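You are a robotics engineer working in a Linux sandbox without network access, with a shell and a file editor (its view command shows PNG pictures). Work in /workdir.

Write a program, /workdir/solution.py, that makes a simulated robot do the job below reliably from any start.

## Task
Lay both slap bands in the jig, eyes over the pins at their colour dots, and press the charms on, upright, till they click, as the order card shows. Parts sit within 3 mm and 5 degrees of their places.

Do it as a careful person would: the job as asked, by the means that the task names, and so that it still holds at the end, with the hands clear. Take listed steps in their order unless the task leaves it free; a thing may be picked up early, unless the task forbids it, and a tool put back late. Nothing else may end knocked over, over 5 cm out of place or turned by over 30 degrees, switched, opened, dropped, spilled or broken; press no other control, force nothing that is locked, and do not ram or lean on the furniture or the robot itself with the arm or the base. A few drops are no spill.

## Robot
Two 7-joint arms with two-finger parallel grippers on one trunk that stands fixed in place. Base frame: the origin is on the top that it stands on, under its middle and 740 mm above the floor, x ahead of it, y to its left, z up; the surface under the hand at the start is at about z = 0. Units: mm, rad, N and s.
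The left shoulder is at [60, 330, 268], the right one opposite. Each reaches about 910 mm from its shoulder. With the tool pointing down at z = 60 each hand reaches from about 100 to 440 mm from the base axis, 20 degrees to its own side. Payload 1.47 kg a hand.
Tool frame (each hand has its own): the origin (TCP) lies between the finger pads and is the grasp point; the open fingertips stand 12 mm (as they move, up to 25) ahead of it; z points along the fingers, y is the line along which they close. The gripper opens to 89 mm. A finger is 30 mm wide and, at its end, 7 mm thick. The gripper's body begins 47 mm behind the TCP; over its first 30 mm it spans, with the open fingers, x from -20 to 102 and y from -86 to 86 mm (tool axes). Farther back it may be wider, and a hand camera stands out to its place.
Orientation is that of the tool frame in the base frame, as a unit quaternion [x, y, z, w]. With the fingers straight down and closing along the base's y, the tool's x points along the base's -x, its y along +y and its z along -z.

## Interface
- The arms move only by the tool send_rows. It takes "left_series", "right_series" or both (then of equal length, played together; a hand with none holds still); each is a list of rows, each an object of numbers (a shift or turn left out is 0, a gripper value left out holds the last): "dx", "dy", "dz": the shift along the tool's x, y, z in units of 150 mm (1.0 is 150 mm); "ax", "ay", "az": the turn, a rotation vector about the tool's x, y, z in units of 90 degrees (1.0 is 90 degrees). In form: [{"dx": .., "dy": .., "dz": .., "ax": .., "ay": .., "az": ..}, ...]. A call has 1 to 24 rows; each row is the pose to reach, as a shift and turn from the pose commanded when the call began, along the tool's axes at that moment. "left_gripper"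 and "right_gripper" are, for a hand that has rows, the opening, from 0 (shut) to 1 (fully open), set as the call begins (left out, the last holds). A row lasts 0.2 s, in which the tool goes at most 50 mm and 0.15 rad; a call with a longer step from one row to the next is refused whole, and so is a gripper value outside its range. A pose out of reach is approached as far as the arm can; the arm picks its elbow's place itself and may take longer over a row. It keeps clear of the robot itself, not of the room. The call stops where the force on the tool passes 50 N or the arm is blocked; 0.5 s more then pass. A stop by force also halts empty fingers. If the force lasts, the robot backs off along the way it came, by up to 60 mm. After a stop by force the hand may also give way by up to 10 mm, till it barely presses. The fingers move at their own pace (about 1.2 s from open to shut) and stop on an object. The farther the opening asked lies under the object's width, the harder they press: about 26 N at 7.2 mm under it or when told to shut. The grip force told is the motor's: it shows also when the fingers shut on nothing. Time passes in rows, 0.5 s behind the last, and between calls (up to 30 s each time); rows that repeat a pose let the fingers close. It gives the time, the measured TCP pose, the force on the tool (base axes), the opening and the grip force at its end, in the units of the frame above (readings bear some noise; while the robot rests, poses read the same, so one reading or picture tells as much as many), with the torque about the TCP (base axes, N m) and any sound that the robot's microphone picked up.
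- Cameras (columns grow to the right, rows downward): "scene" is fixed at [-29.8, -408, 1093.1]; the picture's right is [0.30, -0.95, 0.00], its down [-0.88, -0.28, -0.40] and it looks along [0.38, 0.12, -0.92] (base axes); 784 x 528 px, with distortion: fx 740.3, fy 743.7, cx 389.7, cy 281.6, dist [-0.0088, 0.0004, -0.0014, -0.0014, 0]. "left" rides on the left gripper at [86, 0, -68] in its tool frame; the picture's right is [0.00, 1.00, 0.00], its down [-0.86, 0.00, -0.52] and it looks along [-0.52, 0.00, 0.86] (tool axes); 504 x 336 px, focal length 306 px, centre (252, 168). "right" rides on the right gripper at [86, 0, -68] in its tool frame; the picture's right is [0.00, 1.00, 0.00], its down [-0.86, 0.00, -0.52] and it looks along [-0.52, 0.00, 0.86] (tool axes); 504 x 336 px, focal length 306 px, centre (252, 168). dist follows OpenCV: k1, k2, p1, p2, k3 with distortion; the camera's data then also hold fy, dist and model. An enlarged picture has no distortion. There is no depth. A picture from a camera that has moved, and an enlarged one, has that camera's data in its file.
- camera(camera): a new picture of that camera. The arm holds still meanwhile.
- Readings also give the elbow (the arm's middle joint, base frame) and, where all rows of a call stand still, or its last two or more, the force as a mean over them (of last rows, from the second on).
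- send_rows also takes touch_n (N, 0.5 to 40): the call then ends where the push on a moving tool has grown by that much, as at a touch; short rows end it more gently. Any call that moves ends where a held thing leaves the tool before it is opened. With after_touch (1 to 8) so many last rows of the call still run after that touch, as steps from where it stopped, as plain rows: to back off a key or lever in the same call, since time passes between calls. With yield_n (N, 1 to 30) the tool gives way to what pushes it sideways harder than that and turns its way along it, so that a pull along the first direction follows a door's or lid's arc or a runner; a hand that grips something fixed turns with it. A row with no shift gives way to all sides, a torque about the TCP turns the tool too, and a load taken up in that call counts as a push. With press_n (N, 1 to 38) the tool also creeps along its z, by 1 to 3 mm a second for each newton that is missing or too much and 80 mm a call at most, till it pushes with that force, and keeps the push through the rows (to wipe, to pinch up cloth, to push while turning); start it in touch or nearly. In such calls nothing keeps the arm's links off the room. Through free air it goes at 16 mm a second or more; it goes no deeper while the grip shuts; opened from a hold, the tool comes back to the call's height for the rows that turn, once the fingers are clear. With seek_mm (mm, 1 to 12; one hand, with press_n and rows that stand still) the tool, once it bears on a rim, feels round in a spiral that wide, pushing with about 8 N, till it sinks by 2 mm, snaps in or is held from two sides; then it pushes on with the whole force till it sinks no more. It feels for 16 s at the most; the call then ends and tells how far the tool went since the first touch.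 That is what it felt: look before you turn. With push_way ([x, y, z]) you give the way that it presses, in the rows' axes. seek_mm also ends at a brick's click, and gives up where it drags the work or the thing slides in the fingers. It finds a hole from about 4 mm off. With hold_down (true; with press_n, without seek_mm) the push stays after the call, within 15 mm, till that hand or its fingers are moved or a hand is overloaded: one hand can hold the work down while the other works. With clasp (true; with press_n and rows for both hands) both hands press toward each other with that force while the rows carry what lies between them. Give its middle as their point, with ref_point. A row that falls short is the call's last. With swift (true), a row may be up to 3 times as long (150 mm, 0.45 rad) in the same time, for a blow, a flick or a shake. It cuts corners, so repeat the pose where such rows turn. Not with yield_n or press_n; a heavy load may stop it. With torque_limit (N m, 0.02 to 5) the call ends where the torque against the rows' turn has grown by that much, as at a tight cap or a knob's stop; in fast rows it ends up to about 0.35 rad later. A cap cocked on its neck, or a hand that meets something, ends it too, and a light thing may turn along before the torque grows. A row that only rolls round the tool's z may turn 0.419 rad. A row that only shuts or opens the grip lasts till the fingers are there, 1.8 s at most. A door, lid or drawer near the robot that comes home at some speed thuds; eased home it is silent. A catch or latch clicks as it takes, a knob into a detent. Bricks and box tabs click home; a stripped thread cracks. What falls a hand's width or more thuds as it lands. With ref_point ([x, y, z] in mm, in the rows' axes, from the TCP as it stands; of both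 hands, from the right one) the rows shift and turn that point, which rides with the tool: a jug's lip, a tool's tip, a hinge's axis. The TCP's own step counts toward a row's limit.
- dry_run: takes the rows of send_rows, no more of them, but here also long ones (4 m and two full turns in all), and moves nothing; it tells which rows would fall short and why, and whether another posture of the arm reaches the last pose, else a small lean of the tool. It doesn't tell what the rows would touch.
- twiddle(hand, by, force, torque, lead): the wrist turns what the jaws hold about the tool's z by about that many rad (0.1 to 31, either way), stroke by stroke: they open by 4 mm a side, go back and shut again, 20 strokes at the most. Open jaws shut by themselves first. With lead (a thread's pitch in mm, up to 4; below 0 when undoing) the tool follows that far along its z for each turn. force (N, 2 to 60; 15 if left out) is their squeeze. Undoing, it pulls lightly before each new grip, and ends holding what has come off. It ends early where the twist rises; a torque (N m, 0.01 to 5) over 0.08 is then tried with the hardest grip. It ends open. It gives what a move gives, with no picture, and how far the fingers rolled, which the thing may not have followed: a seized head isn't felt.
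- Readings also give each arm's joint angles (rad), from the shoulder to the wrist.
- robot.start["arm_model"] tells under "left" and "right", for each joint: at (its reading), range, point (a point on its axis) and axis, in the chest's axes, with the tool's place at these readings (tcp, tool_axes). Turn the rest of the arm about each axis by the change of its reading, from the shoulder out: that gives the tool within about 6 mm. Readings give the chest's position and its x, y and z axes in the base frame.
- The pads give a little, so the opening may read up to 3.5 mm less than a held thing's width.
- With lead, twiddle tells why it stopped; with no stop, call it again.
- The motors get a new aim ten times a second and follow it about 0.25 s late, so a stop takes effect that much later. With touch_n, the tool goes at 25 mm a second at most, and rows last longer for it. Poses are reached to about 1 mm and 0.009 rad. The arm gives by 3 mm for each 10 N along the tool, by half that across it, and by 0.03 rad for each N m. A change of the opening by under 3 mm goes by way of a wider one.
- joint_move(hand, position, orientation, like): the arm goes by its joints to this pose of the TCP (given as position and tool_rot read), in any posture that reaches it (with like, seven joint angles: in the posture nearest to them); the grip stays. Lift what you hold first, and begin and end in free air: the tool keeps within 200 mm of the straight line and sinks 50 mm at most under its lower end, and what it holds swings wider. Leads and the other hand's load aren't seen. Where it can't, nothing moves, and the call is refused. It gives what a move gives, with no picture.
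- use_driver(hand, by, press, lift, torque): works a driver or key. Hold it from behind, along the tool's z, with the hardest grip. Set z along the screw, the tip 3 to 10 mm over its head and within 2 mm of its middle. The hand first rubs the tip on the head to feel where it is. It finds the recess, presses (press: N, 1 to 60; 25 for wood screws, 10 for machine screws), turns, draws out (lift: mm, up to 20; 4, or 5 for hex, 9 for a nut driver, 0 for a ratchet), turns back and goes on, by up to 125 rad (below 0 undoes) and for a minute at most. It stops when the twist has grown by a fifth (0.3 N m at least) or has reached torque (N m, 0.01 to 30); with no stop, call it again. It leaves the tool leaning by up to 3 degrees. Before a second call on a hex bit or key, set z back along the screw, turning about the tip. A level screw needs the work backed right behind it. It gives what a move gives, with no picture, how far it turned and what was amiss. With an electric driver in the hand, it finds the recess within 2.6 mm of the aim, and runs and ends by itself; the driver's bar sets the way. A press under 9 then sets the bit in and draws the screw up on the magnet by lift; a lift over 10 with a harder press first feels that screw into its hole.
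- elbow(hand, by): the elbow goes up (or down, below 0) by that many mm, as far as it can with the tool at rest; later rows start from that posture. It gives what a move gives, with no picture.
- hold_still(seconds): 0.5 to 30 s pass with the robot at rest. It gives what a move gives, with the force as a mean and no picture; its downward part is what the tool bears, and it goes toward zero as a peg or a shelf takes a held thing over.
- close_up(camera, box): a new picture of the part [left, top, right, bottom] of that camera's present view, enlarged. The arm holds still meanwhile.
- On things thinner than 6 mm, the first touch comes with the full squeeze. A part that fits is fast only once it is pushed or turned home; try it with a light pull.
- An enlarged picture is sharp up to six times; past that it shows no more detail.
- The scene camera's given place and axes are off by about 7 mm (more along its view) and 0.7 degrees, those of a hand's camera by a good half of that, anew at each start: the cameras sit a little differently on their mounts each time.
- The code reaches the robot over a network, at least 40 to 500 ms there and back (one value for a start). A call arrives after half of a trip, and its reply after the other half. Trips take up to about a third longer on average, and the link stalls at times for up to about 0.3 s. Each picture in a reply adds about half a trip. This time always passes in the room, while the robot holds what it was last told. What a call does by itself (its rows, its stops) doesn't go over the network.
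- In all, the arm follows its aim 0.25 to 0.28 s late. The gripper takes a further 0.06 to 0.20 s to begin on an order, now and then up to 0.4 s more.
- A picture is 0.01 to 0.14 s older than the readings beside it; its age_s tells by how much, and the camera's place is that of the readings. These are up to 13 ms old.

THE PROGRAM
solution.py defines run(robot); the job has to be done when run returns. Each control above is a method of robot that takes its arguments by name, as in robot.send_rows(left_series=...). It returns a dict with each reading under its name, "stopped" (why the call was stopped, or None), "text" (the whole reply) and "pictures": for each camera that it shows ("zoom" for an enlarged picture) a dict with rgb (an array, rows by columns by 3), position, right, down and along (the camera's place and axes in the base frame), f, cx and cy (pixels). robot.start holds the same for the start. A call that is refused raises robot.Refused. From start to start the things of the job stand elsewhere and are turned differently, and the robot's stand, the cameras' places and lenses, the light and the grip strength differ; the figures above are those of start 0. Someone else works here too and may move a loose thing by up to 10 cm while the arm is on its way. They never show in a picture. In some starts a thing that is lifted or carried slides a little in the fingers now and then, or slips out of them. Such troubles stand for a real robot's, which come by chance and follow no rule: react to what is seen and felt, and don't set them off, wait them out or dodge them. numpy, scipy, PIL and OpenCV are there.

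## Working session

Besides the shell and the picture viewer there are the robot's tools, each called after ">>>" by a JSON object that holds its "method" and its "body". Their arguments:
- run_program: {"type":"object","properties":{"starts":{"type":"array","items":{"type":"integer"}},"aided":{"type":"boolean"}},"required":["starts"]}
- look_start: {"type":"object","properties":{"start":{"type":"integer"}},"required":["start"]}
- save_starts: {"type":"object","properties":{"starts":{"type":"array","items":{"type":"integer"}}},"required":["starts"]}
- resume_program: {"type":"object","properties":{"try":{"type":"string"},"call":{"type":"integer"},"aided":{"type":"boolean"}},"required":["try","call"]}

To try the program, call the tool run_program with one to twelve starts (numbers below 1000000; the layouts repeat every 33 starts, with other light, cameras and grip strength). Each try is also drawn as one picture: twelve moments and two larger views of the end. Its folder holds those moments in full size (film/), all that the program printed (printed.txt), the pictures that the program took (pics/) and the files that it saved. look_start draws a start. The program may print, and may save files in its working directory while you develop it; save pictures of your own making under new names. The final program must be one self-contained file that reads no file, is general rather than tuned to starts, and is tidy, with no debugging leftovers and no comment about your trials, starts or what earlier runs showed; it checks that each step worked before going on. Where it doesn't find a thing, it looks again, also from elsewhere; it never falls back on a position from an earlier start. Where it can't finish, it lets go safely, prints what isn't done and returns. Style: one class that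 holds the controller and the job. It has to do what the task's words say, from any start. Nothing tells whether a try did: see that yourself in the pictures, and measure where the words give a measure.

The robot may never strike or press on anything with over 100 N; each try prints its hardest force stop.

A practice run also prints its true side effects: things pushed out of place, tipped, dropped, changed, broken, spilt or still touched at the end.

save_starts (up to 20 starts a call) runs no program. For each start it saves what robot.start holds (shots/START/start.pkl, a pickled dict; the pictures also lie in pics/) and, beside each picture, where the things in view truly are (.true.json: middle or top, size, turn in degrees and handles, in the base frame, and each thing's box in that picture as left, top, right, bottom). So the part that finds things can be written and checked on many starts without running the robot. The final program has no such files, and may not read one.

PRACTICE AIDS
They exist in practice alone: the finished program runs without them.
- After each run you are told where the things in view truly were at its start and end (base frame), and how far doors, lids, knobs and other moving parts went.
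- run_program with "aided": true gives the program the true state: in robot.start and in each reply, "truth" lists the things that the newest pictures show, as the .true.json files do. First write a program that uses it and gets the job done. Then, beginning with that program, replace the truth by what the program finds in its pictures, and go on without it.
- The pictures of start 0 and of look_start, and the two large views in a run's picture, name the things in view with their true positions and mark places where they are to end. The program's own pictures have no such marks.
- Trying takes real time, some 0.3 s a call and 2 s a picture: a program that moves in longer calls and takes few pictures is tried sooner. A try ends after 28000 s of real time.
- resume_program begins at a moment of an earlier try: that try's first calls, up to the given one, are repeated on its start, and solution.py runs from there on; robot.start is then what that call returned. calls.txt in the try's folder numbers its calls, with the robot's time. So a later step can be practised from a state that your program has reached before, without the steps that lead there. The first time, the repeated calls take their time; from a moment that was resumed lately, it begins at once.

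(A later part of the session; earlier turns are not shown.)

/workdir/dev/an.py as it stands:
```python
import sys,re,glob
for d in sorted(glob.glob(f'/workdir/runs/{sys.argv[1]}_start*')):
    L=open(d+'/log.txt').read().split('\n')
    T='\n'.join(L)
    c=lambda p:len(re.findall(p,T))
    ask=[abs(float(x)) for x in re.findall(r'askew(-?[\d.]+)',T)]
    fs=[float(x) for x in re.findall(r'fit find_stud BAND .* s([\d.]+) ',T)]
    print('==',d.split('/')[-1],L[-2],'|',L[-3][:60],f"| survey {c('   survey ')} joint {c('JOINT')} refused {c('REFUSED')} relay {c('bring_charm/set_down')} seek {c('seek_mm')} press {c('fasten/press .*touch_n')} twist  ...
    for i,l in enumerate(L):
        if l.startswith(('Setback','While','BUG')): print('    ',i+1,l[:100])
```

>>> {"method": "run_program", "body": {"starts": [238,245,246,214,249,250,251,252,253,254,255,256]}}

```text
start 238: the program ran to its end; ended at 908 s after 680 calls; force stops 0; side effects: none; picture: runs/035_start238/film.png
truly, at the start (base frame, mm): band jig middle [283.0, -216.0, 14.0], turned -162.0 degrees; slap band middle [205.0, 64.0, 18.0], turned -105.0 degrees; slap band middle [138.0, -541.0, 18.0], turned -70.0 degrees; heart charm middle [406.0, -644.0, 12.0], turned 132.0 degrees; letter m charm middle [481.0, 83.0, 5.0], turned -97.0 degrees; letter a charm middle [381.0, -601.0, 12.0], turned -30.0 degrees; letter m charm middle [401.0, 145.0, 12.0], turned 120.0 degrees; letter a charm middle [290.0, -613.0, 9.0], turned -120.0 degrees; letter n charm middle [455.0, -5.0, 5.0], turned 46.0 degrees; heart charm middle [472.0, -430.0, 5.0], turned 8.0 degrees; star charm middle [325.0, 50.0, 12.0], turned -59.0 degrees; letter b charm middle [249.0, -552.0, 5.0],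 turned -9.0 degrees; letter r charm middle [522.0, 27.0, 5.0], turned 36.0 degrees; letter a charm middle [325.0, -550.0, 12.0], turned -68.0 degrees; letter v charm middle [326.0, 102.0, 12.0], turned -64.0 degrees; letter o charm middle [339.0, -488.0, 12.0], turned -134.0 degrees
truly, at the end (base frame, mm): band jig middle [283.0, -216.0, 14.0], turned -162.0 degrees; slap band middle [294.0, -250.0, 22.0], turned -162.0 degrees; slap band middle [272.0, -181.0, 22.0], turned -162.0 degrees; heart charm middle [367.0, -226.0, 28.0], turned -162.0 degrees; letter m charm middle [287.0, -252.0, 28.0], turned -162.0 degrees; letter a charm middle [313.0, -243.0, 28.0], turned -163.0 degrees; letter m charm middle [340.0, -235.0, 28.0], turned -162.0 degrees; letter a charm middle [264.0, -184.0, 28.0], turned -162.0 degrees; letter n charm middle [233.0, -269.0, 28.0], turned 18.0 degrees; heart charm middle [207.0, -278.0, 28.0], turned -162.0 degrees; star charm middle [344.0, -158.0, 28.0], turned -90.0 degrees; letter b charm middle [318.0, -166.0, 28.0], turned -162.0 degrees; letter r charm middle [291.0, -175.0, 28.0], turned -162.0 degrees; letter a charm middle [260.0, -261.0, 28.0], turned -162.0 degrees; letter v charm middle [238.0, -192.0, 28.0], turned -163.0 degrees; letter o charm middle [211.0, -201.0, 28.0], turned 16.0 degrees
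Setback: the charm has turned in the fingers
Setback: the thing is not in the fingers
Setback: the thing slipped out of the fingers
Both bands are laid and all charms are on.
real 1364 sim 907.4

start 245: the program ran to its end; ended at 837 s after 677 calls; force stops 0; side effects: none; picture: runs/035_start245/film.png
truly, at the start (base frame, mm): band jig middle [274.0, -243.0, 14.0], turned -171.0 degrees; slap band middle [147.0, -16.0, 18.0], turned -84.0 degrees; slap band middle [119.0, -529.0, 18.0], turned -62.0 degrees; heart charm middle [460.0, -584.0, 5.0], turned -40.0 degrees; letter m charm middle [559.0, 125.0, 5.0], turned 95.0 degrees; letter a charm middle [383.0, -601.0, 12.0], turned -159.0 degrees; letter m charm middle [379.0, 220.0, 12.0], turned -160.0 degrees; letter a charm middle [312.0, -587.0, 12.0], turned -78.0 degrees; letter n charm middle [373.0, -80.0, 5.0], turned -112.0 degrees; heart charm middle [473.0, -539.0, 5.0], turned -77.0 degrees; star charm middle [346.0, 128.0, 12.0], turned -32.0 degrees; letter b charm middle [362.0, -714.0, 5.0], turned -42.0 degrees; letter r charm middle [481.0, 72.0, 5.0], turned -91.0 degrees; letter a charm middle [317.0, -537.0, 12.0], turned -74.0 degrees; letter v charm middle [321.0, 169.0, 12.0], turned 66.0 degrees; letter o charm middle [325.0, -465.0, 12.0], turned 120.0 degrees
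truly, at the end (base frame, mm): band jig middle [275.0, -242.0, 14.0], turned -172.0 degrees; slap band middle [280.0, -277.0, 22.0], turned -172.0 degrees; slap band middle [270.0, -206.0, 22.0], turned -172.0 degrees; heart charm middle [356.0, -266.0, 28.0], turned -172.0 degrees; letter m charm middle [272.0, -278.0, 28.0], turned -172.0 degrees; letter a charm middle [262.0, -207.0, 28.0], turned -172.0 degrees; letter m charm middle [328.0, -270.0, 28.0], turned -172.0 degrees; letter a charm middle [300.0, -274.0, 28.0], turned -173.0 degrees; letter n charm middle [217.0, -286.0, 28.0], turned -172.0 degrees; heart charm middle [189.0, -290.0, 28.0], turned -171.0 degrees; star charm middle [345.0, -195.0, 28.0], turned -27.0 degrees; letter b charm middle [317.0, -199.0, 28.0], turned -171.0 degrees; letter r charm middle [290.0, -203.0, 28.0], turned -171.0 degrees; letter a charm middle [245.0, -282.0, 28.0], turned -173.0 degrees; letter v charm middle [234.0, -211.0, 28.0], turned -171.0 degrees; letter o charm middle [207.0, -215.0, 28.0], turned -172.0 degrees

Both bands are laid and all charms are on.
real 1221 sim 837.1

start 246: the program ran to its end; ended at 909 s after 651 calls; force stops 0; side effects: none; picture: runs/035_start246/film.png
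truly, at the start (base frame, mm): band jig middle [302.0, 220.0, 14.0], turned -163.0 degrees; slap band middle [213.0, 502.0, 18.0], turned -95.0 degrees; slap band middle [168.0, -48.0, 18.0], turned -113.0 degrees; heart charm middle [506.0, -226.0, 5.0], turned 159.0 degrees; letter m charm middle [304.0, 662.0, 5.0], turned 175.0 degrees; letter a charm middle [440.0, -79.0, 5.0], turned -144.0 degrees; letter m charm middle [407.0, 533.0, 12.0], turned -2.0 degrees; letter a charm middle [345.0, -102.0, 12.0], turned -61.0 degrees; letter n charm middle [475.0, 376.0, 5.0], turned 28.0 degrees; heart charm middle [377.0, 8.0, 12.0], turned -45.0 degrees; star charm middle [325.0, 500.0, 12.0], turned -59.0 degrees; letter b charm middle [259.0, -276.0, 5.0], turned 40.0 degrees; letter r charm middle [479.0, 477.0, 5.0], turned 115.0 degrees; letter a charm middle [334.0, -53.0, 12.0], turned -57.0 degrees; letter v charm middle [289.0, 569.0, 9.0], turned 118.0 degrees; letter o charm middle [284.0, -34.0, 5.0], turned 134.0 degrees
truly, at the end (base frame, mm): band jig middle [302.0, 220.0, 14.0], turned -164.0 degrees; slap band middle [313.0, 186.0, 22.0], turned -164.0 degrees; slap band middle [292.0, 255.0, 22.0], turned -164.0 degrees; heart charm middle [224.0, 160.0, 28.0], turned -163.0 degrees; letter m charm middle [359.0, 200.0, 28.0], turned -163.0 degrees; letter a charm middle [285.0, 253.0, 28.0], turned -165.0 degrees; letter m charm middle [305.0, 184.0, 28.0], turned -164.0 degrees; letter a charm middle [278.0, 176.0, 28.0], turned -165.0 degrees; letter n charm middle [251.0, 168.0, 28.0], turned 17.0 degrees; heart charm middle [386.0, 208.0, 28.0], turned -165.0 degrees; star charm middle [365.0, 276.0, 28.0], turned -91.0 degrees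; letter b charm middle [338.0, 268.0, 28.0], turned -164.0 degrees; letter r charm middle [312.0, 261.0, 28.0], turned -163.0 degrees; letter a charm middle [332.0, 192.0, 28.0], turned -164.0 degrees; letter v charm middle [258.0, 245.0, 28.0], turned -163.0 degrees; letter o charm middle [231.0, 237.0, 28.0], turned -164.0 degrees
Setback: the thing slipped out of the fingers
Both bands are laid and all charms are on.
real 1298 sim 908.8

start 214: the program ran to its end; ended at 796 s after 685 calls; force stops 0; side effects: none; picture: runs/035_start214/film.png
truly, at the start (base frame, mm): band jig middle [283.0, 221.0, 14.0], turned 7.0 degrees; slap band middle [222.0, 488.0, 18.0], turned -93.0 degrees; slap band middle [195.0, -53.0, 18.0], turned -90.0 degrees; heart charm middle [489.0, -222.0, 5.0], turned -105.0 degrees; letter m charm middle [470.0, 630.0, 5.0], turned 98.0 degrees; letter a charm middle [466.0, -63.0, 5.0], turned 106.0 degrees; letter m charm middle [509.0, 530.0, 5.0], turned 149.0 degrees; letter a charm middle [290.0, -119.0, 9.0], turned 5.0 degrees; letter n charm middle [408.0, 453.0, 12.0], turned 71.0 degrees; heart charm middle [514.0, 0.0, 5.0], turned 172.0 degrees; star charm middle [315.0, 563.0, 12.0], turned -55.0 degrees; letter b charm middle [273.0, -277.0, 5.0], turned 106.0 degrees; letter r charm middle [370.0, 568.0, 12.0], turned -40.0 degrees; letter a charm middle [325.0, -50.0, 12.0], turned -68.0 degrees; letter v charm middle [281.0, 573.0, 10.0], turned -132.0 degrees; letter o charm middle [290.0, 5.0, 9.0], turned 120.0 degrees
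truly, at the end (base frame, mm): band jig middle [283.0, 221.0, 14.0], turned 7.0 degrees; slap band middle [278.0, 257.0, 22.0], turned 7.0 degrees; slap band middle [288.0, 185.0, 22.0], turned 7.0 degrees; heart charm middle [369.0, 269.0, 28.0], turned 7.0 degrees; letter m charm middle [286.0, 258.0, 28.0], turned 7.0 degrees; letter a charm middle [296.0, 186.0, 28.0], turned 8.0 degrees; letter m charm middle [230.0, 251.0, 28.0], turned 8.0 degrees; letter a charm middle [314.0, 262.0, 28.0], turned 7.0 degrees; letter n charm middle [342.0, 265.0, 28.0], turned 7.0 degrees; heart charm middle [203.0, 248.0, 28.0], turned 7.0 degrees; star charm middle [213.0, 175.0, 28.0], turned 151.0 degrees; letter b charm middle [240.0, 179.0, 28.0], turned 7.0 degrees; letter r charm middle [268.0, 182.0, 28.0], turned 7.0 degrees; letter a charm middle [258.0, 255.0, 28.0], turned 6.0 degrees; letter v charm middle [324.0, 189.0, 28.0], turned 7.0 degrees; letter o charm middle [352.0, 193.0, 28.0], turned 7.0 degrees
Setback: the thing is not in the fingers
Both bands are laid and all charms are on.
real 1215 sim 796.3

start 249: the program ran to its end; ended at 916 s after 662 calls; force stops 0; side effects: none; picture: runs/035_start249/film.png
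truly, at the start (base frame, mm): band jig middle [328.0, -240.0, 14.0], turned 11.0 degrees; slap band middle [143.0, 51.0, 18.0], turned -98.0 degrees; slap band middle [106.0, -501.0, 18.0], turned -58.0 degrees; heart charm middle [415.0, -736.0, 5.0], turned -99.0 degrees; letter m charm middle [373.0, 218.0, 5.0], turned -38.0 degrees; letter a charm middle [518.0, -512.0, 5.0], turned -134.0 degrees; letter m charm middle [446.0, 161.0, 5.0], turned -39.0 degrees; letter a charm middle [319.0, -601.0, 12.0], turned -71.0 degrees; letter n charm middle [485.0, -73.0, 5.0], turned -141.0 degrees; heart charm middle [312.0, -385.0, 5.0], turned 178.0 degrees; star charm middle [319.0, 15.0, 12.0], turned 30.0 degrees; letter b charm middle [243.0, -705.0, 5.0], turned -56.0 degrees; letter r charm middle [476.0, 41.0, 5.0], turned -3.0 degrees; letter a charm middle [348.0, -506.0, 12.0], turned -124.0 degrees; letter v charm middle [298.0, 133.0, 12.0], turned 66.0 degrees; letter o charm middle [288.0, -478.0, 12.0], turned 178.0 degrees
truly, at the end (base frame, mm): band jig middle [328.0, -240.0, 14.0], turned 11.0 degrees; slap band middle [322.0, -204.0, 22.0], turned 11.0 degrees; slap band middle [335.0, -275.0, 22.0], turned 11.0 degrees; heart charm middle [412.0, -187.0, 28.0], turned 10.0 degrees; letter m charm middle [275.0, -213.0, 28.0], turned 11.0 degrees; letter a charm middle [357.0, -198.0, 28.0], turned 11.0 degrees; letter m charm middle [330.0, -203.0, 28.0], turned 11.0 degrees; letter a charm middle [343.0, -274.0, 28.0], turned 11.0 degrees; letter n charm middle [385.0, -193.0, 28.0], turned -169.0 degrees; heart charm middle [247.0, -219.0, 28.0], turned 11.0 degrees; star charm middle [425.0, -258.0, 28.0], turned 10.0 degrees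; letter b charm middle [288.0, -284.0, 28.0], turned 11.0 degrees; letter r charm middle [315.0, -279.0, 28.0], turned 12.0 degrees; letter a charm middle [302.0, -208.0, 28.0], turned 11.0 degrees; letter v charm middle [370.0, -269.0, 28.0], turned 11.0 degrees; letter o charm middle [398.0, -263.0, 28.0], turned -169.0 degrees
Setback: the thing slipped out of the fingers
Setback: the thing is not in the fingers
Both bands are laid and all charms are on.
real 1244 sim 915.7

start 250: the program ran to its end; ended at 716 s after 612 calls; force stops 0; side effects: none; picture: runs/035_start250/film.png
truly, at the start (base frame, mm): band jig middle [307.0, -114.0, 14.0], turned -178.0 degrees; slap band middle [236.0, 296.0, 18.0], turned -85.0 degrees; slap band middle [200.0, -369.0, 18.0], turned -101.0 degrees; heart charm middle [525.0, -443.0, 5.0], turned 136.0 degrees; letter a charm middle [366.0, -422.0, 12.0], turned 6.0 degrees; letter m charm middle [441.0, 329.0, 5.0], turned -23.0 degrees; letter a charm middle [291.0, -423.0, 12.0], turned 50.0 degrees; letter n charm middle [335.0, 28.0, 5.0], turned -39.0 degrees; heart charm middle [395.0, -313.0, 12.0], turned -69.0 degrees; star charm middle [329.0, 239.0, 12.0], turned -44.0 degrees; letter r charm middle [523.0, 244.0, 5.0], turned 5.0 degrees; letter a charm middle [331.0, -351.0, 12.0], turned -81.0 degrees; letter v charm middle [296.0, 323.0, 12.0], turned 174.0 degrees; letter o charm middle [343.0, -300.0, 12.0], turned -58.0 degrees; star charm middle [333.0, 191.0, 12.0], turned 22.0 degrees; order card middle [622.0, -22.0, 133.0], turned -86.0 degrees
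truly, at the end (base frame, mm): band jig middle [307.0, -114.0, 14.0], turned -178.0 degrees; slap band middle [308.0, -150.0, 22.0], turned -178.0 degrees; slap band middle [305.0, -78.0, 22.0], turned -178.0 degrees; heart charm middle [216.0, -153.0, 28.0], turned 180.0 degrees; letter m charm middle [356.0, -149.0, 28.0], turned -178.0 degrees; letter a charm middle [328.0, -150.0, 28.0], turned -177.0 degrees; letter m charm middle [300.0, -151.0, 28.0], turned -178.0 degrees; letter a charm middle [272.0, -151.0, 28.0], turned -177.0 degrees; letter n charm middle [244.0, -152.0, 28.0], turned 2.0 degrees; heart charm middle [384.0, -148.0, 28.0], turned -177.0 degrees; star charm middle [213.0, -81.0, 28.0], turned -34.0 degrees; letter b charm middle [353.0, -76.0, 28.0], turned -178.0 degrees; letter r charm middle [325.0, -77.0, 28.0], turned -178.0 degrees; letter a charm middle [297.0, -78.0, 28.0], turned -176.0 degrees; letter v charm middle [269.0, -79.0, 28.0], turned -179.0 degrees; letter o charm middle [241.0, -80.0, 28.0], turned 2.0 degrees

Both bands are laid and all charms are on.
real 1094 sim 715.7

start 251: the program ran to its end; ended at 768 s after 655 calls; force stops 0; side effects: none; picture: runs/035_start251/film.png
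truly, at the start (base frame, mm): band jig middle [278.0, -119.0, 14.0], turned 168.0 degrees; slap band middle [133.0, 149.0, 18.0], turned -91.0 degrees; slap band middle [175.0, -436.0, 18.0], turned -85.0 degrees; heart charm middle [551.0, -568.0, 5.0], turned -19.0 degrees; letter m charm middle [261.0, 324.0, 5.0], turned 56.0 degrees; letter a charm middle [443.0, -517.0, 5.0], turned -164.0 degrees; letter m charm middle [540.0, 220.0, 5.0], turned 22.0 degrees; letter a charm middle [317.0, -419.0, 12.0], turned -73.0 degrees; letter n charm middle [385.0, 38.0, 12.0], turned 40.0 degrees; heart charm middle [435.0, -386.0, 5.0], turned -11.0 degrees; star charm middle [312.0, 135.0, 12.0], turned -62.0 degrees; letter b charm middle [390.0, -608.0, 5.0], turned -60.0 degrees; letter r charm middle [491.0, 31.0, 5.0], turned 123.0 degrees; letter a charm middle [317.0, -369.0, 12.0], turned -70.0 degrees; letter v charm middle [316.0, 187.0, 12.0], turned -68.0 degrees; letter o charm middle [330.0, -303.0, 12.0], turned -90.0 degrees
truly, at the end (base frame, mm): band jig middle [278.0, -119.0, 14.0], turned 168.0 degrees; slap band middle [271.0, -154.0, 22.0], turned 168.0 degrees; slap band middle [286.0, -84.0, 22.0], turned 168.0 degrees; heart charm middle [181.0, -134.0, 28.0], turned 167.0 degrees; letter m charm middle [263.0, -152.0, 28.0], turned 168.0 degrees; letter a charm middle [279.0, -83.0, 28.0], turned 168.0 degrees; letter m charm middle [318.0, -164.0, 28.0], turned 168.0 degrees; letter a charm middle [236.0, -146.0, 28.0], turned 167.0 degrees; letter n charm middle [208.0, -140.0, 28.0], turned -12.0 degrees; heart charm middle [345.0, -170.0, 28.0], turned 167.0 degrees; star charm middle [197.0, -65.0, 28.0], turned -49.0 degrees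; letter b charm middle [333.0, -95.0, 28.0], turned 168.0 degrees; letter r charm middle [306.0, -89.0, 28.0], turned 168.0 degrees; letter a charm middle [290.0, -158.0, 28.0], turned 168.0 degrees; letter v charm middle [251.0, -77.0, 28.0], turned 166.0 degrees; letter o charm middle [224.0, -71.0, 28.0], turned -12.0 degrees
Setback: the thing slipped out of the fingers
Setback: no way to the next pose
Both bands are laid and all charms are on.
real 1185 sim 767.5

start 252: the program ran to its end; ended at 858 s after 597 calls; force stops 0; side effects: none; picture: runs/035_start252/film.png
truly, at the start (base frame, mm): band jig middle [331.0, -163.0, 14.0], turned 39.0 degrees; slap band middle [144.0, 153.0, 18.0], turned -91.0 degrees; slap band middle [231.0, -452.0, 18.0], turned -89.0 degrees; heart charm middle [513.0, -599.0, 5.0], turned -35.0 degrees; letter m charm middle [516.0, 134.0, 5.0], turned -59.0 degrees; letter a charm middle [521.0, -492.0, 5.0], turned 91.0 degrees; letter m charm middle [364.0, 243.0, 12.0], turned -131.0 degrees; letter n charm middle [454.0, 48.0, 5.0], turned -112.0 degrees; heart charm middle [460.0, -427.0, 5.0], turned 148.0 degrees; star charm middle [310.0, 191.0, 12.0], turned -59.0 degrees; letter r charm middle [449.0, 150.0, 5.0], turned -176.0 degrees; letter a charm middle [299.0, -464.0, 12.0], turned 130.0 degrees; letter v charm middle [227.0, 97.0, 5.0], turned 4.0 degrees; letter o charm middle [324.0, -391.0, 12.0], turned -96.0 degrees; star charm middle [326.0, 143.0, 12.0], turned -115.0 degrees; order card middle [625.0, -190.0, 133.0], turned -94.0 degrees
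truly, at the end (base frame, mm): band jig middle [331.0, -163.0, 14.0], turned 39.0 degrees; slap band middle [308.0, -135.0, 22.0], turned 38.0 degrees; slap band middle [354.0, -191.0, 22.0], turned 39.0 degrees; heart charm middle [380.0, -78.0, 28.0], turned 38.0 degrees; letter m charm middle [314.0, -130.0, 28.0], turned 39.0 degrees; letter a charm middle [292.0, -148.0, 28.0], turned 39.0 degrees; letter m charm middle [271.0, -165.0, 28.0], turned 38.0 degrees; letter a charm middle [336.0, -113.0, 28.0], turned 39.0 degrees; letter n charm middle [358.0, -95.0, 28.0], turned -142.0 degrees; heart charm middle [249.0, -183.0, 28.0], turned 38.0 degrees; star charm middle [426.0, -133.0, 28.0], turned -106.0 degrees; letter b charm middle [317.0, -221.0, 28.0], turned 39.0 degrees; letter r charm middle [338.0, -203.0, 28.0], turned 39.0 degrees; letter a charm middle [360.0, -186.0, 28.0], turned 39.0 degrees; letter v charm middle [382.0, -168.0, 28.0], turned 39.0 degrees; letter o charm middle [404.0, -151.0, 28.0], turned -141.0 degrees

Both bands are laid and all charms are on.
real 1179 sim 857.6

start 253: the program ran to its end; ended at 709 s after 639 calls; force stops 0; side effects: none; picture: runs/035_start253/film.png
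truly, at the start (base frame, mm): band jig middle [276.0, -181.0, 14.0], turned -8.0 degrees; slap band middle [168.0, 70.0, 18.0], turned -79.0 degrees; slap band middle [119.0, -514.0, 18.0], turned -104.0 degrees; heart charm middle [519.0, -559.0, 5.0], turned -102.0 degrees; letter m charm middle [471.0, 193.0, 5.0], turned -163.0 degrees; letter a charm middle [473.0, -578.0, 5.0], turned 167.0 degrees; letter m charm middle [373.0, 125.0, 12.0], turned 70.0 degrees; letter a charm middle [317.0, -640.0, 12.0], turned -72.0 degrees; letter n charm middle [455.0, -70.0, 5.0], turned -137.0 degrees; heart charm middle [308.0, -429.0, 5.0], turned -68.0 degrees; star charm middle [325.0, 50.0, 12.0], turned -59.0 degrees; letter b charm middle [317.0, -691.0, 12.0], turned -129.0 degrees; letter r charm middle [451.0, 101.0, 5.0], turned 25.0 degrees; letter a charm middle [307.0, -567.0, 12.0], turned 151.0 degrees; letter v charm middle [255.0, 86.0, 5.0], turned -178.0 degrees; letter o charm middle [212.0, -434.0, 5.0], turned -26.0 degrees
truly, at the end (base frame, mm): band jig middle [272.0, -175.0, 14.0], turned -9.0 degrees; slap band middle [277.0, -140.0, 22.0], turned -9.0 degrees; slap band middle [266.0, -211.0, 22.0], turned -9.0 degrees; heart charm middle [368.0, -154.0, 28.0], turned -8.0 degrees; letter m charm middle [285.0, -141.0, 28.0], turned -9.0 degrees; letter a charm middle [313.0, -146.0, 28.0], turned -10.0 degrees; letter m charm middle [230.0, -132.0, 28.0], turned -9.0 degrees; letter a charm middle [274.0, -213.0, 28.0], turned -10.0 degrees; letter n charm middle [340.0, -150.0, 28.0], turned 171.0 degrees; heart charm middle [202.0, -128.0, 28.0], turned -9.0 degrees; star charm middle [357.0, -226.0, 28.0], turned -81.0 degrees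; letter b charm middle [219.0, -204.0, 28.0], turned -9.0 degrees; letter r charm middle [246.0, -208.0, 28.0], turned -8.0 degrees; letter a charm middle [258.0, -137.0, 28.0], turned -9.0 degrees; letter v charm middle [302.0, -217.0, 28.0], turned -9.0 degrees; letter o charm middle [329.0, -221.0, 28.0], turned -9.0 degrees
Setback: the thing slipped out of the fingers
Both bands are laid and all charms are on.
real 1110 sim 708.9

start 254: the program ran to its end; ended at 682 s after 581 calls; force stops 0; side effects: none; picture: runs/035_start254/film.png
truly, at the start (base frame, mm): band jig middle [303.0, -250.0, 14.0], turned -90.0 degrees; slap band middle [102.0, 20.0, 18.0], turned -79.0 degrees; slap band middle [152.0, -519.0, 18.0], turned -122.0 degrees; heart charm middle [367.0, -662.0, 12.0], turned 144.0 degrees; letter m charm middle [522.0, 172.0, 5.0], turned 122.0 degrees; letter a charm middle [408.0, -587.0, 12.0], turned -94.0 degrees; letter m charm middle [378.0, 124.0, 12.0], turned 96.0 degrees; letter a charm middle [282.0, -605.0, 5.0], turned -126.0 degrees; letter n charm middle [438.0, -118.0, 5.0], turned 175.0 degrees; heart charm middle [443.0, -449.0, 5.0], turned -60.0 degrees; star charm middle [310.0, 60.0, 12.0], turned -58.0 degrees; letter b charm middle [240.0, -653.0, 5.0], turned -91.0 degrees; letter r charm middle [447.0, 90.0, 5.0], turned 129.0 degrees; letter a charm middle [341.0, -545.0, 12.0], turned -68.0 degrees; letter v charm middle [310.0, 112.0, 12.0], turned -64.0 degrees; letter o charm middle [314.0, -491.0, 12.0], turned 19.0 degrees
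truly, at the end (base frame, mm): band jig middle [303.0, -250.0, 14.0], turned -90.0 degrees; slap band middle [339.0, -250.0, 22.0], turned -90.0 degrees; slap band middle [267.0, -251.0, 22.0], turned -90.0 degrees; heart charm middle [339.0, -342.0, 28.0], turned -89.0 degrees; letter m charm middle [339.0, -202.0, 28.0], turned -90.0 degrees; letter a charm middle [339.0, -230.0, 28.0], turned -89.0 degrees; letter m charm middle [339.0, -258.0, 28.0], turned -90.0 degrees; letter a charm middle [267.0, -259.0, 28.0], turned -89.0 degrees; letter n charm middle [339.0, -314.0, 28.0], turned 90.0 degrees; heart charm middle [339.0, -174.0, 28.0], turned -90.0 degrees; star charm middle [267.0, -175.0, 28.0], turned -90.0 degrees; letter b charm middle [267.0, -203.0, 28.0], turned -90.0 degrees; letter r charm middle [267.0, -231.0, 28.0], turned -90.0 degrees; letter a charm middle [339.0, -286.0, 28.0], turned -89.0 degrees; letter v charm middle [267.0, -287.0, 28.0], turned -91.0 degrees; letter o charm middle [267.0, -315.0, 28.0], turned 90.0 degrees

Both bands are laid and all charms are on.
real 1018 sim 681.8

start 255: the program ran to its end; ended at 801 s after 584 calls; force stops 0; side effects: none; picture: runs/035_start255/film.png
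truly, at the start (base frame, mm): band jig middle [323.0, -167.0, 14.0], turned -19.0 degrees; slap band middle [192.0, 132.0, 18.0], turned -52.0 degrees; slap band middle [198.0, -452.0, 18.0], turned -113.0 degrees; heart charm middle [501.0, -545.0, 5.0], turned -163.0 degrees; letter m charm middle [437.0, 200.0, 5.0], turned 70.0 degrees; letter a charm middle [477.0, -491.0, 5.0], turned -173.0 degrees; letter m charm middle [384.0, 212.0, 12.0], turned 170.0 degrees; letter a charm middle [290.0, -497.0, 9.0], turned -151.0 degrees; letter n charm middle [400.0, 10.0, 12.0], turned -115.0 degrees; heart charm middle [453.0, -448.0, 5.0], turned 50.0 degrees; star charm middle [321.0, 130.0, 12.0], turned -58.0 degrees; letter b charm middle [398.0, -650.0, 5.0], turned 172.0 degrees; letter r charm middle [467.0, 31.0, 5.0], turned 74.0 degrees; letter a charm middle [325.0, -450.0, 12.0], turned -68.0 degrees; letter v charm middle [327.0, 208.0, 12.0], turned -11.0 degrees; letter o charm middle [358.0, -413.0, 12.0], turned -89.0 degrees
truly, at the end (base frame, mm): band jig middle [323.0, -167.0, 14.0], turned -19.0 degrees; slap band middle [335.0, -133.0, 22.0], turned -19.0 degrees; slap band middle [311.0, -200.0, 22.0], turned -19.0 degrees; heart charm middle [422.0, -163.0, 28.0], turned -19.0 degrees; letter m charm middle [290.0, -117.0, 28.0], turned -20.0 degrees; letter a charm middle [317.0, -126.0, 28.0], turned -19.0 degrees; letter m charm middle [343.0, -135.0, 28.0], turned -19.0 degrees; letter a charm middle [369.0, -145.0, 28.0], turned -19.0 degrees; letter n charm middle [396.0, -154.0, 28.0], turned 161.0 degrees; heart charm middle [264.0, -108.0, 28.0], turned -20.0 degrees; star charm middle [398.0, -231.0, 28.0], turned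 -91.0 degrees; letter b charm middle [266.0, -185.0, 28.0], turned -19.0 degrees; letter r charm middle [292.0, -194.0, 28.0], turned -19.0 degrees; letter a charm middle [318.0, -203.0, 28.0], turned -20.0 degrees; letter v charm middle [345.0, -212.0, 28.0], turned -19.0 degrees; letter o charm middle [371.0, -222.0, 28.0], turned -19.0 degrees

Both bands are laid and all charms are on.
real 1110 sim 800.4

start 256: the program ran to its end; ended at 1663 s after 1635 calls; force stops 0; side effects: none; picture: runs/035_start256/film.png
truly, at the start (base frame, mm): band jig middle [253.0, -141.0, 14.0], turned 166.0 degrees; slap band middle [191.0, 163.0, 18.0], turned -109.0 degrees; slap band middle [163.0, -457.0, 18.0], turned -100.0 degrees; heart charm middle [501.0, -570.0, 5.0], turned 22.0 degrees; letter m charm middle [405.0, 316.0, 5.0], turned -12.0 degrees; letter a charm middle [509.0, -501.0, 5.0], turned 159.0 degrees; letter m charm middle [408.0, 203.0, 12.0], turned -71.0 degrees; letter a charm middle [326.0, -501.0, 12.0], turned -72.0 degrees; letter n charm middle [440.0, 29.0, 5.0], turned 48.0 degrees; heart charm middle [473.0, -390.0, 5.0], turned 60.0 degrees; star charm middle [287.0, 116.0, 8.0], turned -63.0 degrees; letter b charm middle [226.0, -609.0, 5.0], turned -92.0 degrees; letter r charm middle [399.0, 143.0, 12.0], turned 50.0 degrees; letter a charm middle [325.0, -450.0, 12.0], turned -68.0 degrees; letter v charm middle [340.0, 232.0, 12.0], turned -165.0 degrees; letter o charm middle [290.0, -400.0, 9.0], turned 133.0 degrees
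truly, at the end (base frame, mm): band jig middle [253.0, -141.0, 14.0], turned 166.0 degrees; slap band middle [244.0, -175.0, 22.0], turned 166.0 degrees; slap band middle [261.0, -105.0, 22.0], turned 166.0 degrees; heart charm middle [318.0, -193.0, 28.0], turned 167.0 degrees; letter m charm middle [291.0, -187.0, 28.0], turned 167.0 degrees; letter a charm middle [209.0, -167.0, 28.0], turned 167.0 degrees; letter m charm middle [237.0, -173.0, 28.0], turned 167.0 degrees; letter a charm middle [264.0, -180.0, 28.0], turned 166.0 degrees; letter n charm middle [182.0, -160.0, 28.0], turned -14.0 degrees; heart charm middle [155.0, -154.0, 28.0], turned 168.0 degrees; star charm middle [335.0, -123.0, 28.0], turned 95.0 degrees; letter b charm middle [308.0, -117.0, 28.0], turned 167.0 degrees; letter r charm middle [281.0, -110.0, 28.0], turned 167.0 degrees; letter a charm middle [254.0, -104.0, 28.0], turned 167.0 degrees; letter v charm middle [226.0, -97.0, 28.0], turned 165.0 degrees; letter o charm middle [199.0, -90.0, 28.0], turned 166.0 degrees
none
Setback: the fingers came down on something
Setback: what seemed a fallen charm is none
Setback: what seemed a fallen charm is none
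Setback: what seemed a fallen charm is none
Setback: what seemed a fallen charm is none
Setback: what seemed a fallen charm is none
Setback: what seemed a fallen charm is none
Setback: what seemed a fallen charm is none
Setback: what seemed a fallen charm is none
Not done: charm 7 of band 2
real 2539 sim 1663.3
```

```bash
cd /workdir; python3 dev/an.py 035 | tail -30; grep -n "Setback" runs/035_start256/log.txt | head -40; wc -l runs/035_start256/log.txt; ls runs/035_start256/pics | wc -l
```

```text
== 035_start245 real 1221 sim 837.1 | Both bands are laid and all charms are on. | survey 2 joint 11 refused 0 relay 2 seek 10 press 1 twist 1 bandtry 7 chkF 1 pop 0 minstud 0.69
== 035_start246 real 1298 sim 908.8 | Both bands are laid and all charms are on. | survey 2 joint 3 refused 0 relay 2 seek 12 press 1 twist 1 bandtry 6 chkF 0 pop 0 minstud 0.82
     741 Setback: the thing slipped out of the fingers
== 035_start249 real 1244 sim 915.7 | Both bands are laid and all charms are on. | survey 2 joint 6 refused 0 relay 0 seek 3 press 2 twist 2 bandtry 4 chkF 0 pop 0 minstud 0.75
     550 Setback: the thing slipped out of the fingers
     783 Setback: the thing is not in the fingers
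== 035_start250 real 1094 sim 715.7 | Both bands are laid and all charms are on. | survey 2 joint 4 refused 0 relay 0 seek 3 press 2 twist 2 bandtry 4 chkF 0 pop 0 minstud 0.61
== 035_start251 real 1185 sim 767.5 | Both bands are laid and all charms are on. | survey 2 joint 6 refused 10 relay 0 seek 9 press 0 twist 0 bandtry 3 chkF 0 pop 0 minstud 0.75
     125 Setback: the thing slipped out of the fingers
     149 Setback: no way to the next pose
== 035_start252 real 1179 sim 857.6 | Both bands are laid and all charms are on. | survey 2 joint 4 refused 0 relay 1 seek 3 press 2 twist 0 bandtry 3 chkF 0 pop 0 minstud 0.76
== 035_start253 real 1110 sim 708.9 | Both bands are laid and all charms are on. | survey 2 joint 4 refused 1 relay 1 seek 9 press 1 twist 2 bandtry 4 chkF 0 pop 0 minstud 0.69
     586 Setback: the thing slipped out of the fingers
== 035_start254 real 1018 sim 681.8 | Both bands are laid and all charms are on. | survey 2 joint 6 refused 0 relay 1 seek 7 press 0 twist 0 bandtry 2 chkF 0 pop 0 minstud 0.74
== 035_start255 real 1110 sim 800.4 | Both bands are laid and all charms are on. | survey 2 joint 4 refused 0 relay 1 seek 5 press 2 twist 1 bandtry 2 chkF 0 pop 0 minstud 0.78
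== 035_start256 real 2539 sim 1663.3 | Not done: charm 7 of band 2 | survey 10 joint 7 refused 0 relay 3 seek 4 press 2 twist 2 bandtry 3 chkF 0 pop 0 minstud 0.73
     84 Setback: the thing slipped out of the fingers
     397 Setback: the thing slipped out of the fingers
     746 Setback: the thing is not in the fingers
     857 Setback: what seemed a fallen charm is none
     985 Setback: what seemed a fallen charm is none
     1117 Setback: the fingers came down on something
     1134 Setback: what seemed a fallen charm is none
     1238 Setback: what seemed a fallen charm is none
     1510 Setback: what seemed a fallen charm is none
     1634 Setback: what seemed a fallen charm is none
     1643 Setback: what seemed a fallen charm is none
     1771 Setback: what seemed a fallen charm is none
     1781 Setback: what seemed a fallen charm is none
     1880 Setback: what seemed a fallen charm is none
84:Setback: the thing slipped out of the fingers
397:Setback: the thing slipped out of the fingers
746:Setback: the thing is not in the fingers
857:Setback: what seemed a fallen charm is none
985:Setback: what seemed a fallen charm is none
1117:Setback: the fingers came down on something
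1134:Setback: what seemed a fallen charm is none
1238:Setback: what seemed a fallen charm is none
1510:Setback: what seemed a fallen charm is none
1634:Setback: what seemed a fallen charm is none
1643:Setback: what seemed a fallen charm is none
1771:Setback: what seemed a fallen charm is none
1781:Setback: what seemed a fallen charm is none
1880:Setback: what seemed a fallen charm is none
2018 runs/035_start256/log.txt
2114
```

View /workdir/runs/035_start256/film.png

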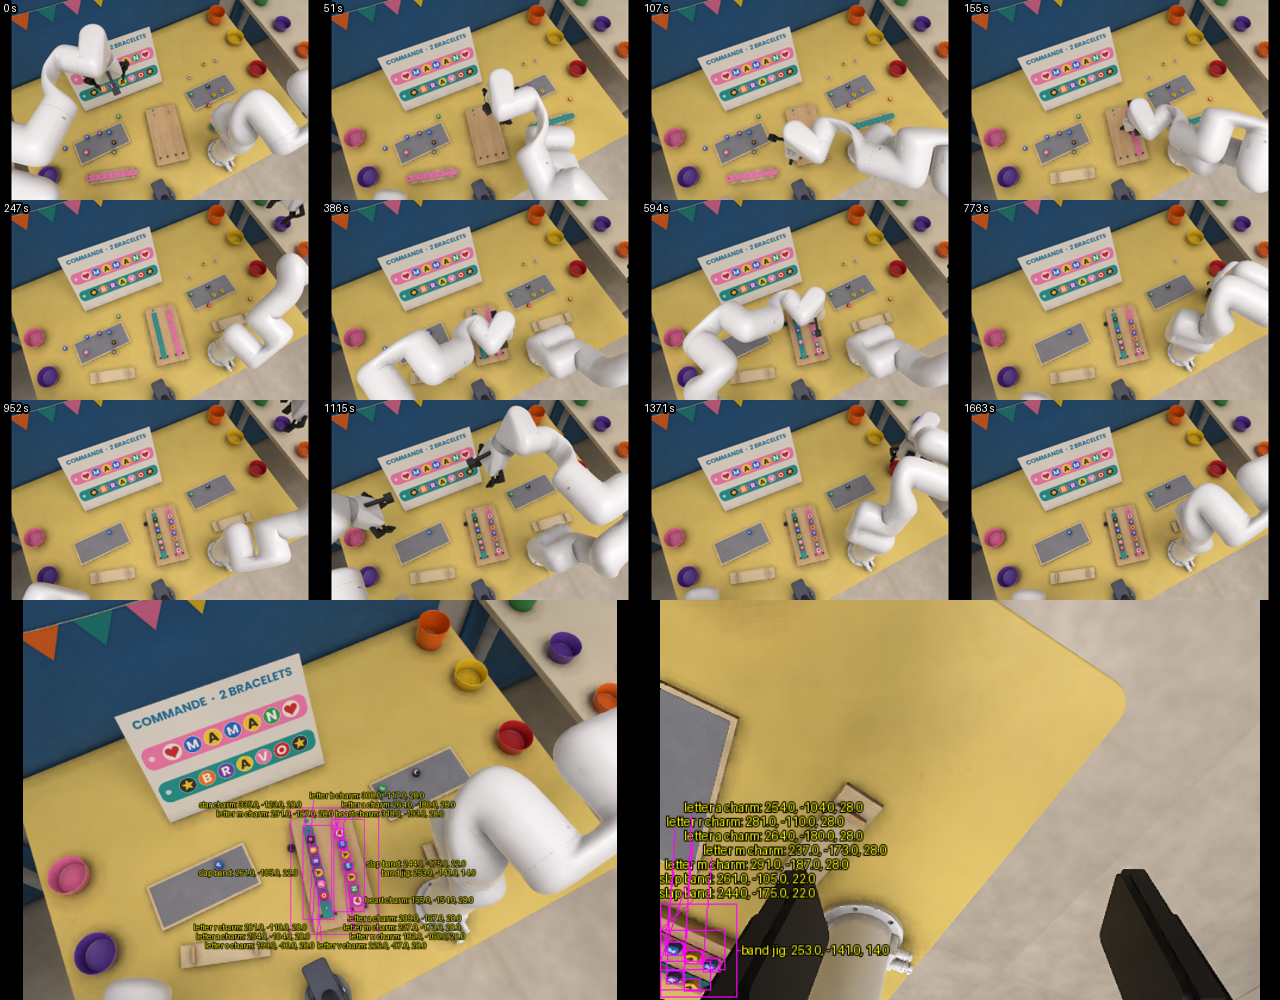

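```bash
cd /workdir; sed -n 380,430p runs/035_start256/log.txt | cut -c1-220; grep -n "survey\|charms \|fallen" runs/035_start256/log.txt | cut -c1-260 | head -70
```

```text
   refit 182.6 -160.7 33.4 y-13.90 t0.4 d[-0.4  0.1  0.3] s0.97 like0.98 [1.0, 1.0, 0.9]
   refit 182.6 -160.7 33.4 y-13.97 t0.4 d[-0.4 -0.1  0.3] s0.98 like0.98 [1.0, 1.0, 0.9]
   refit 182.6 -160.7 33.4 y-13.86 t0.4 d[-0.4  0.2  0.3] s0.97 like0.98 [1.0, 1.0, 0.9]
   refit 182.6 -160.7 33.4 y-14.01 t0.3 d[-0.4 -0.2  0.3] s0.97 like0.98 [1.0, 1.0, 0.9]
   refit 182.6 -160.7 33.4 y-13.82 t0.4 d[-0.3  0.2  0.3] s0.97 like0.98 [1.0, 1.0, 0.9]
   refit 182.6 -160.7 33.4 y-14.04 t0.3 d[-0.3 -0.2  0.3] s0.98 like0.98 [1.0, 1.0, 0.9]
   measure_on_stud slot5 d3 askew-0.71 off[0.2 0.3] clickedTrue cpu0.1
   plan_charm d4 left p0 cost0.0 slot7 325.8 98.3 35.3 y7.94 t0.0 > 335.8 -122.9 51.4 y-13.39 t0.0 cpu0.1
#330 t403.1 hover/travel L8 [327.0, 101.0, 101.7] F[0.3, -0.1, -0.5] w31.9 {'gripper': 0.36} 
#331 pic bring_charm/measure_charm left [169, 108, 337, 220]
   charm 4 326.2 99.7 17.3 y-28.04 t0.0 s0.982 k1.039 [-0.02 -0.03]
   plan_charm d4 left p0 cost0.0 slot7 326.1 99.6 35.4 y7.96 t0.0 > 335.8 -122.9 51.4 y-13.39 t0.0 cpu0.1
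#332 t405.1 bring_charm/take L3 [324.9, 97.9, 47.7] F[0.3, -0.5, 0.6] w31.9 {'gripper': 0.36} 
#333 t406.3 take/settle L2 [325.1, 99.4, 49.0] F[0.1, 0.6, 0.5] w31.9  
#334 t408.2 bring_charm/take L6 [326.0, 99.8, 34.7] F[0.0, -0.5, -0.5] w31.9 {'touch_n': 5.0} 
#335 t410.3 take/grip L1 [326.0, 99.7, 34.8] F[-0.3, 0.0, -0.2] w19.9 {'gripper': 0.13} 
#337 t413.6 seat_charm/travel L9 [335.2, -123.3, 101.6] F[0.3, 0.6, 0.6] w11.7  ['stopped in row 9 (left hand): the held thing left the tool; the commanded pose is now the measured one']
Setback: the thing slipped out of the fingers
#339 t415.6 search/look_down_on L5 [324.5, -114.9, 257.5] F[0.7, 0.1, 0.0] w88.9 {'gripper': 1.0} 
#340 pic search/look_down_on left [0, 0, 504, 336]
#341 pic search/scan left [168, 118, 255, 176]
   FALLEN 1 [341.4 -70.3  -7.7] tilt163 facing83 marks 0.00 -0.650
#342 pic search/scan left [192, 57, 284, 119]
#343 pic search/scan left [107, 197, 191, 253]
#344 pic search/scan left [64, 116, 151, 174]
#345 pic search/scan left [262, 44, 355, 106]
   plan_charm d4 left p0 cost0.0 RELAY 285.1 114.7 33.9 y-178.03 t0.0 > 245.6 62.6 36.6 y-55.24 t0.0 cpu0.1
#347 t423.8 hover/travel L20 [283.8, 107.9, 103.2] F[-0.2, 0.6, 0.2] w32.2 {'gripper': 0.36} 
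#348 t424.7 hover/travel L1 [283.5, 112.1, 100.8] F[0.0, -0.3, 0.3] w32.2 {'gripper': 0.36} 
#349 pic bring_charm/measure_charm left [168, 101, 336, 213]
   charm 4 284.0 115.5 14.6 y82.66 t18.5 s0.980 k1.049 [-0.11  0.25]
   plan_charm d4 left p0 cost0.0 RELAY 285.6 115.4 33.9 y174.16 t0.0 > 245.7 62.4 31.9 y-55.24 t0.0 cpu0.1
#350 t426.6 bring_charm/take L3 [286.6, 115.1, 47.2] F[-0.1, 0.2, 0.0] w32.2 {'gripper': 0.36} 
#351 t428.6 bring_charm/take L6 [286.4, 115.6, 33.4] F[0.6, 0.8, -0.2] w31.9 {'touch_n': 5.0} 
#352 t430.7 take/grip L1 [286.3, 115.6, 33.3] F[-0.5, 0.1, -0.2] w19.7 {'gripper': 0.13} 
#354 t435.7 set_down/travel L20 [244.7, 62.5, 82.8] F[0.2, 0.0, 0.7] w19.7  
#355 t436.8 set_down/travel L2 [246.0, 63.4, 54.2] F[-0.6, -0.2, 0.2] w19.7  
#356 t439.4 bring_charm/set_down L9 [244.6, 62.5, 33.1] F[-0.6, 0.2, 0.8] w19.7 {'touch_n': 3.0} ["stopped in row 9 (left hand): the force on the tool changed by as much as was asked; the commanded pose now lies on the r
#357 t440.8 let_go/grip L1 [244.6, 62.5, 33.0] F[0.9, 0.7, 0.1] w31.9 {'gripper': 0.36} 
#358 t442.3 set_down/let_go L4 [245.1, 62.0, 52.8] F[0.5, -0.3, -0.2] w31.9  
   plan_charm d4 left p0 cost0.0 slot7 245.9 60.6 28.4 y-38.50 t0.0 > 335.8 -122.9 51.4 y-13.39 t0.0 cpu0.1
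#360 t444.7 hover/travel L6 [246.2, 60.7, 99.0] F[-0.4, 0.9, -0.1] w31.9 {'gripper': 0.36} 
#361 pic bring_charm/measure_charm left [165, 103, 333, 215]
   charm 4 242.6 66.0 9.2 y-1.61 t0.0 s0.984 k1.062 [-0.01  0.04]
   plan_charm d4 left p0 cost0.0 slot7 243.0 65.8 28.4 y-37.61 t0.0 > 335.8 -122.9 51.4 y-13.39 t0.0 cpu0.1
#362 t446.7 bring_charm/take L3 [243.6, 66.0, 43.6] F[-0.1, 0.7, 0.3] w31.9 {'gripper': 0.36} 
#363 t448.6 bring_charm/take L6 [242.1, 65.6, 28.1] F[-0.4, -0.6, -0.4] w31.9 {'touch_n': 5.0} 
#364 t450.5 take/grip L1 [242.2, 65.7, 28.1] F[0.0, -0.2, 0.2] w20.0 {'gripper': 0.13} 
#366 t453.3 seat_charm/travel L9 [337.0, -123.6, 101.2] F[-0.2, -0.4, -1.1] w20.0  
#367 pic seat_charm/measure_held left [185, 200, 311, 284]
   refit 337.1 -122.8 83.0 y22.85 t0.6 d[ 0.   1.  -0.1] s0.99 like0.88 [1.0, 1.0, 1.0]
1:#1 t1.1 survey/rise L2 [461.6, -0.9, 339.9] F[1.2, 0.8, 0.1] w88.7  
2:#2 t2.2 survey/rise R2 [82.9, -729.9, 339.9] F[-0.1, 0.2, -0.2] w88.7  
3:#3 t7.0 find_jig/survey L20 [387.6, 709.8, 343.0] F[-0.5, 0.0, 0.1] w88.7 R20 [249.8, -719.5, 341.2] F[-0.7, 0.4, -0.3] w88.7 {'gripper': 1.0} 
4:#4 t11.1 find_jig/survey L17 [387.5, 709.8, 343.0] F[-0.5, 0.6, 0.0] w88.7 R17 [384.9, -711.4, 344.0] F[0.2, 0.6, -0.7] w88.7 {'gripper': 1.0} 
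5:#5 pic find_jig/survey left [0, 0, 504, 336]
6:#6 pic find_jig/survey right [0, 0, 504, 336]
7:#7 t14.0 find_jig/survey L7 [381.6, 452.9, 342.9] F[-1.3, 0.4, 0.5] w88.7 R7 [386.3, -452.3, 342.1] F[0.2, 0.8, 0.3] w88.7 {'gripper': 1.0} 
8:#8 pic find_jig/survey left [0, 0, 504, 336]
9:#9 pic find_jig/survey right [0, 0, 504, 336]
10:#10 t16.9 find_jig/survey L7 [386.9, 192.9, 344.5] F[0.6, 0.0, -0.5] w88.7 R7 [385.5, -188.6, 341.9] F[0.5, -0.7, -0.2] w88.7 {'gripper': 1.0} 
11:#11 pic find_jig/survey left [0, 0, 504, 336]
12:#12 pic find_jig/survey right [0, 0, 504, 336]
13:   survey [] cpu0.1
156:#150 t234.9 survey/rise R6 [265.9, -104.7, 338.9] F[0.5, 0.8, 0.8] w88.4  
157:#151 t236.0 survey/rise L2 [112.8, 718.8, 337.8] F[1.0, 0.2, -0.1] w88.7  
158:#152 t241.0 next_charm/survey L20 [414.3, 739.7, 343.5] F[-0.1, -0.4, 0.1] w88.7 R20 [425.3, -740.2, 344.7] F[0.8, 0.1, -0.5] w88.4 {'gripper': 1.0} 
159:#153 t242.1 next_charm/survey L2 [430.2, 741.0, 343.2] F[0.5, -0.8, -1.5] w88.7 R2 [424.9, -740.6, 344.6] F[-0.5, -0.6, 0.3] w88.4 {'gripper': 1.0} 
160:#154 pic next_charm/survey left [0, 0, 504, 336]
161:#155 pic next_charm/survey right [0, 0, 504, 336]
162:#156 pic survey/scan right [268, 12, 352, 68]
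164:#157 pic survey/scan right [73, 45, 157, 101]
166:#158 pic survey/scan right [161, 101, 245, 157]
167:#159 pic survey/scan right [174, 151, 258, 207]
168:#160 pic survey/scan right [24, 0, 108, 56]
169:#161 pic survey/scan right [120, 178, 204, 234]
170:#162 pic survey/scan right [407, 105, 491, 161]
171:#163 pic survey/scan right [408, 126, 492, 182]
172:#164 pic survey/scan right [300, 159, 384, 215]
173:#165 pic survey/scan right [324, 103, 408, 159]
174:#166 pic survey/scan right [337, 131, 421, 187]
175:#167 t251.4 next_charm/survey L6 [430.1, 540.7, 343.3] F[0.7, -0.3, -0.7] w88.7 R6 [432.7, -543.7, 342.2] F[-0.9, 0.0, 0.4] w88.4 {'gripper': 1.0} 
176:#168 pic next_charm/survey left [0, 0, 504, 336]
177:#169 pic survey/scan left [222, 0, 306, 56]
179:#170 pic survey/scan left [293, 80, 377, 136]
180:#171 pic survey/scan left [268, 35, 352, 91]
181:#172 pic survey/scan left [326, 25, 410, 81]
182:#173 pic survey/scan left [318, 46, 402, 102]
183:#174 pic survey/scan left [176, 58, 260, 114]
184:#175 pic survey/scan left [170, 33, 254, 89]
185:#176 pic next_charm/survey right [0, 0, 504, 336]
186:#177 pic survey/scan right [109, 35, 193, 91]
188:#178 pic survey/scan right [241, 27, 325, 83]
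190:#179 pic survey/scan right [181, 270, 265, 326]
191:#180 pic survey/scan right [140, 110, 224, 166]
193:#181 pic survey/scan right [174, 0, 258, 56]
194:#182 pic survey/scan right [132, 251, 216, 307]
195:#183 pic survey/scan right [137, 73, 221, 129]
197:#184 pic survey/scan right [143, 275, 227, 331]
198:#185 pic survey/scan right [266, 108, 350, 164]
200:#186 pic survey/scan right [179, 280, 263, 336]
201:#187 pic survey/scan right [167, 280, 251, 336]
202:#188 pic survey/scan right [139, 280, 223, 336]
203:#189 pic survey/scan right [31, 145, 115, 201]
204:#190 pic survey/scan right [288, 280, 372, 336]
205:#191 pic survey/scan right [44, 16, 128, 72]
206:#192 pic survey/scan right [175, 71, 259, 127]
207:#193 pic survey/scan right [39, 72, 123, 128]
208:#194 pic survey/scan right [164, 242, 248, 298]
209:#195 pic survey/scan right [320, 279, 404, 335]
210:#196 pic survey/scan right [37, 90, 121, 146]
211:#197 pic survey/scan right [40, 50, 124, 106]
212:#198 pic survey/scan right [35, 108, 119, 164]
213:#199 pic survey/scan right [414, 222, 498, 278]
214:#200 t270.4 next_charm/survey L7 [428.2, 280.4, 338.7] F[-0.3, -0.6, 0.1] w88.7 R7 [428.4, -281.1, 346.0] F[-1.1, 0.0, -0.4] w88.4 {'gripper': 1.0} 
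215:#201 pic next_charm/survey left [0, 0, 504, 336]
216:#202 pic survey/scan left [309, 22, 393, 78]
219:#203 pic survey/scan left [240, 8, 324, 64]
220:#204 pic survey/scan left [217, 85, 301, 141]
222:#205 pic survey/scan left [224, 42, 308, 98]
224:#206 pic survey/scan left [306, 211, 390, 267]
```

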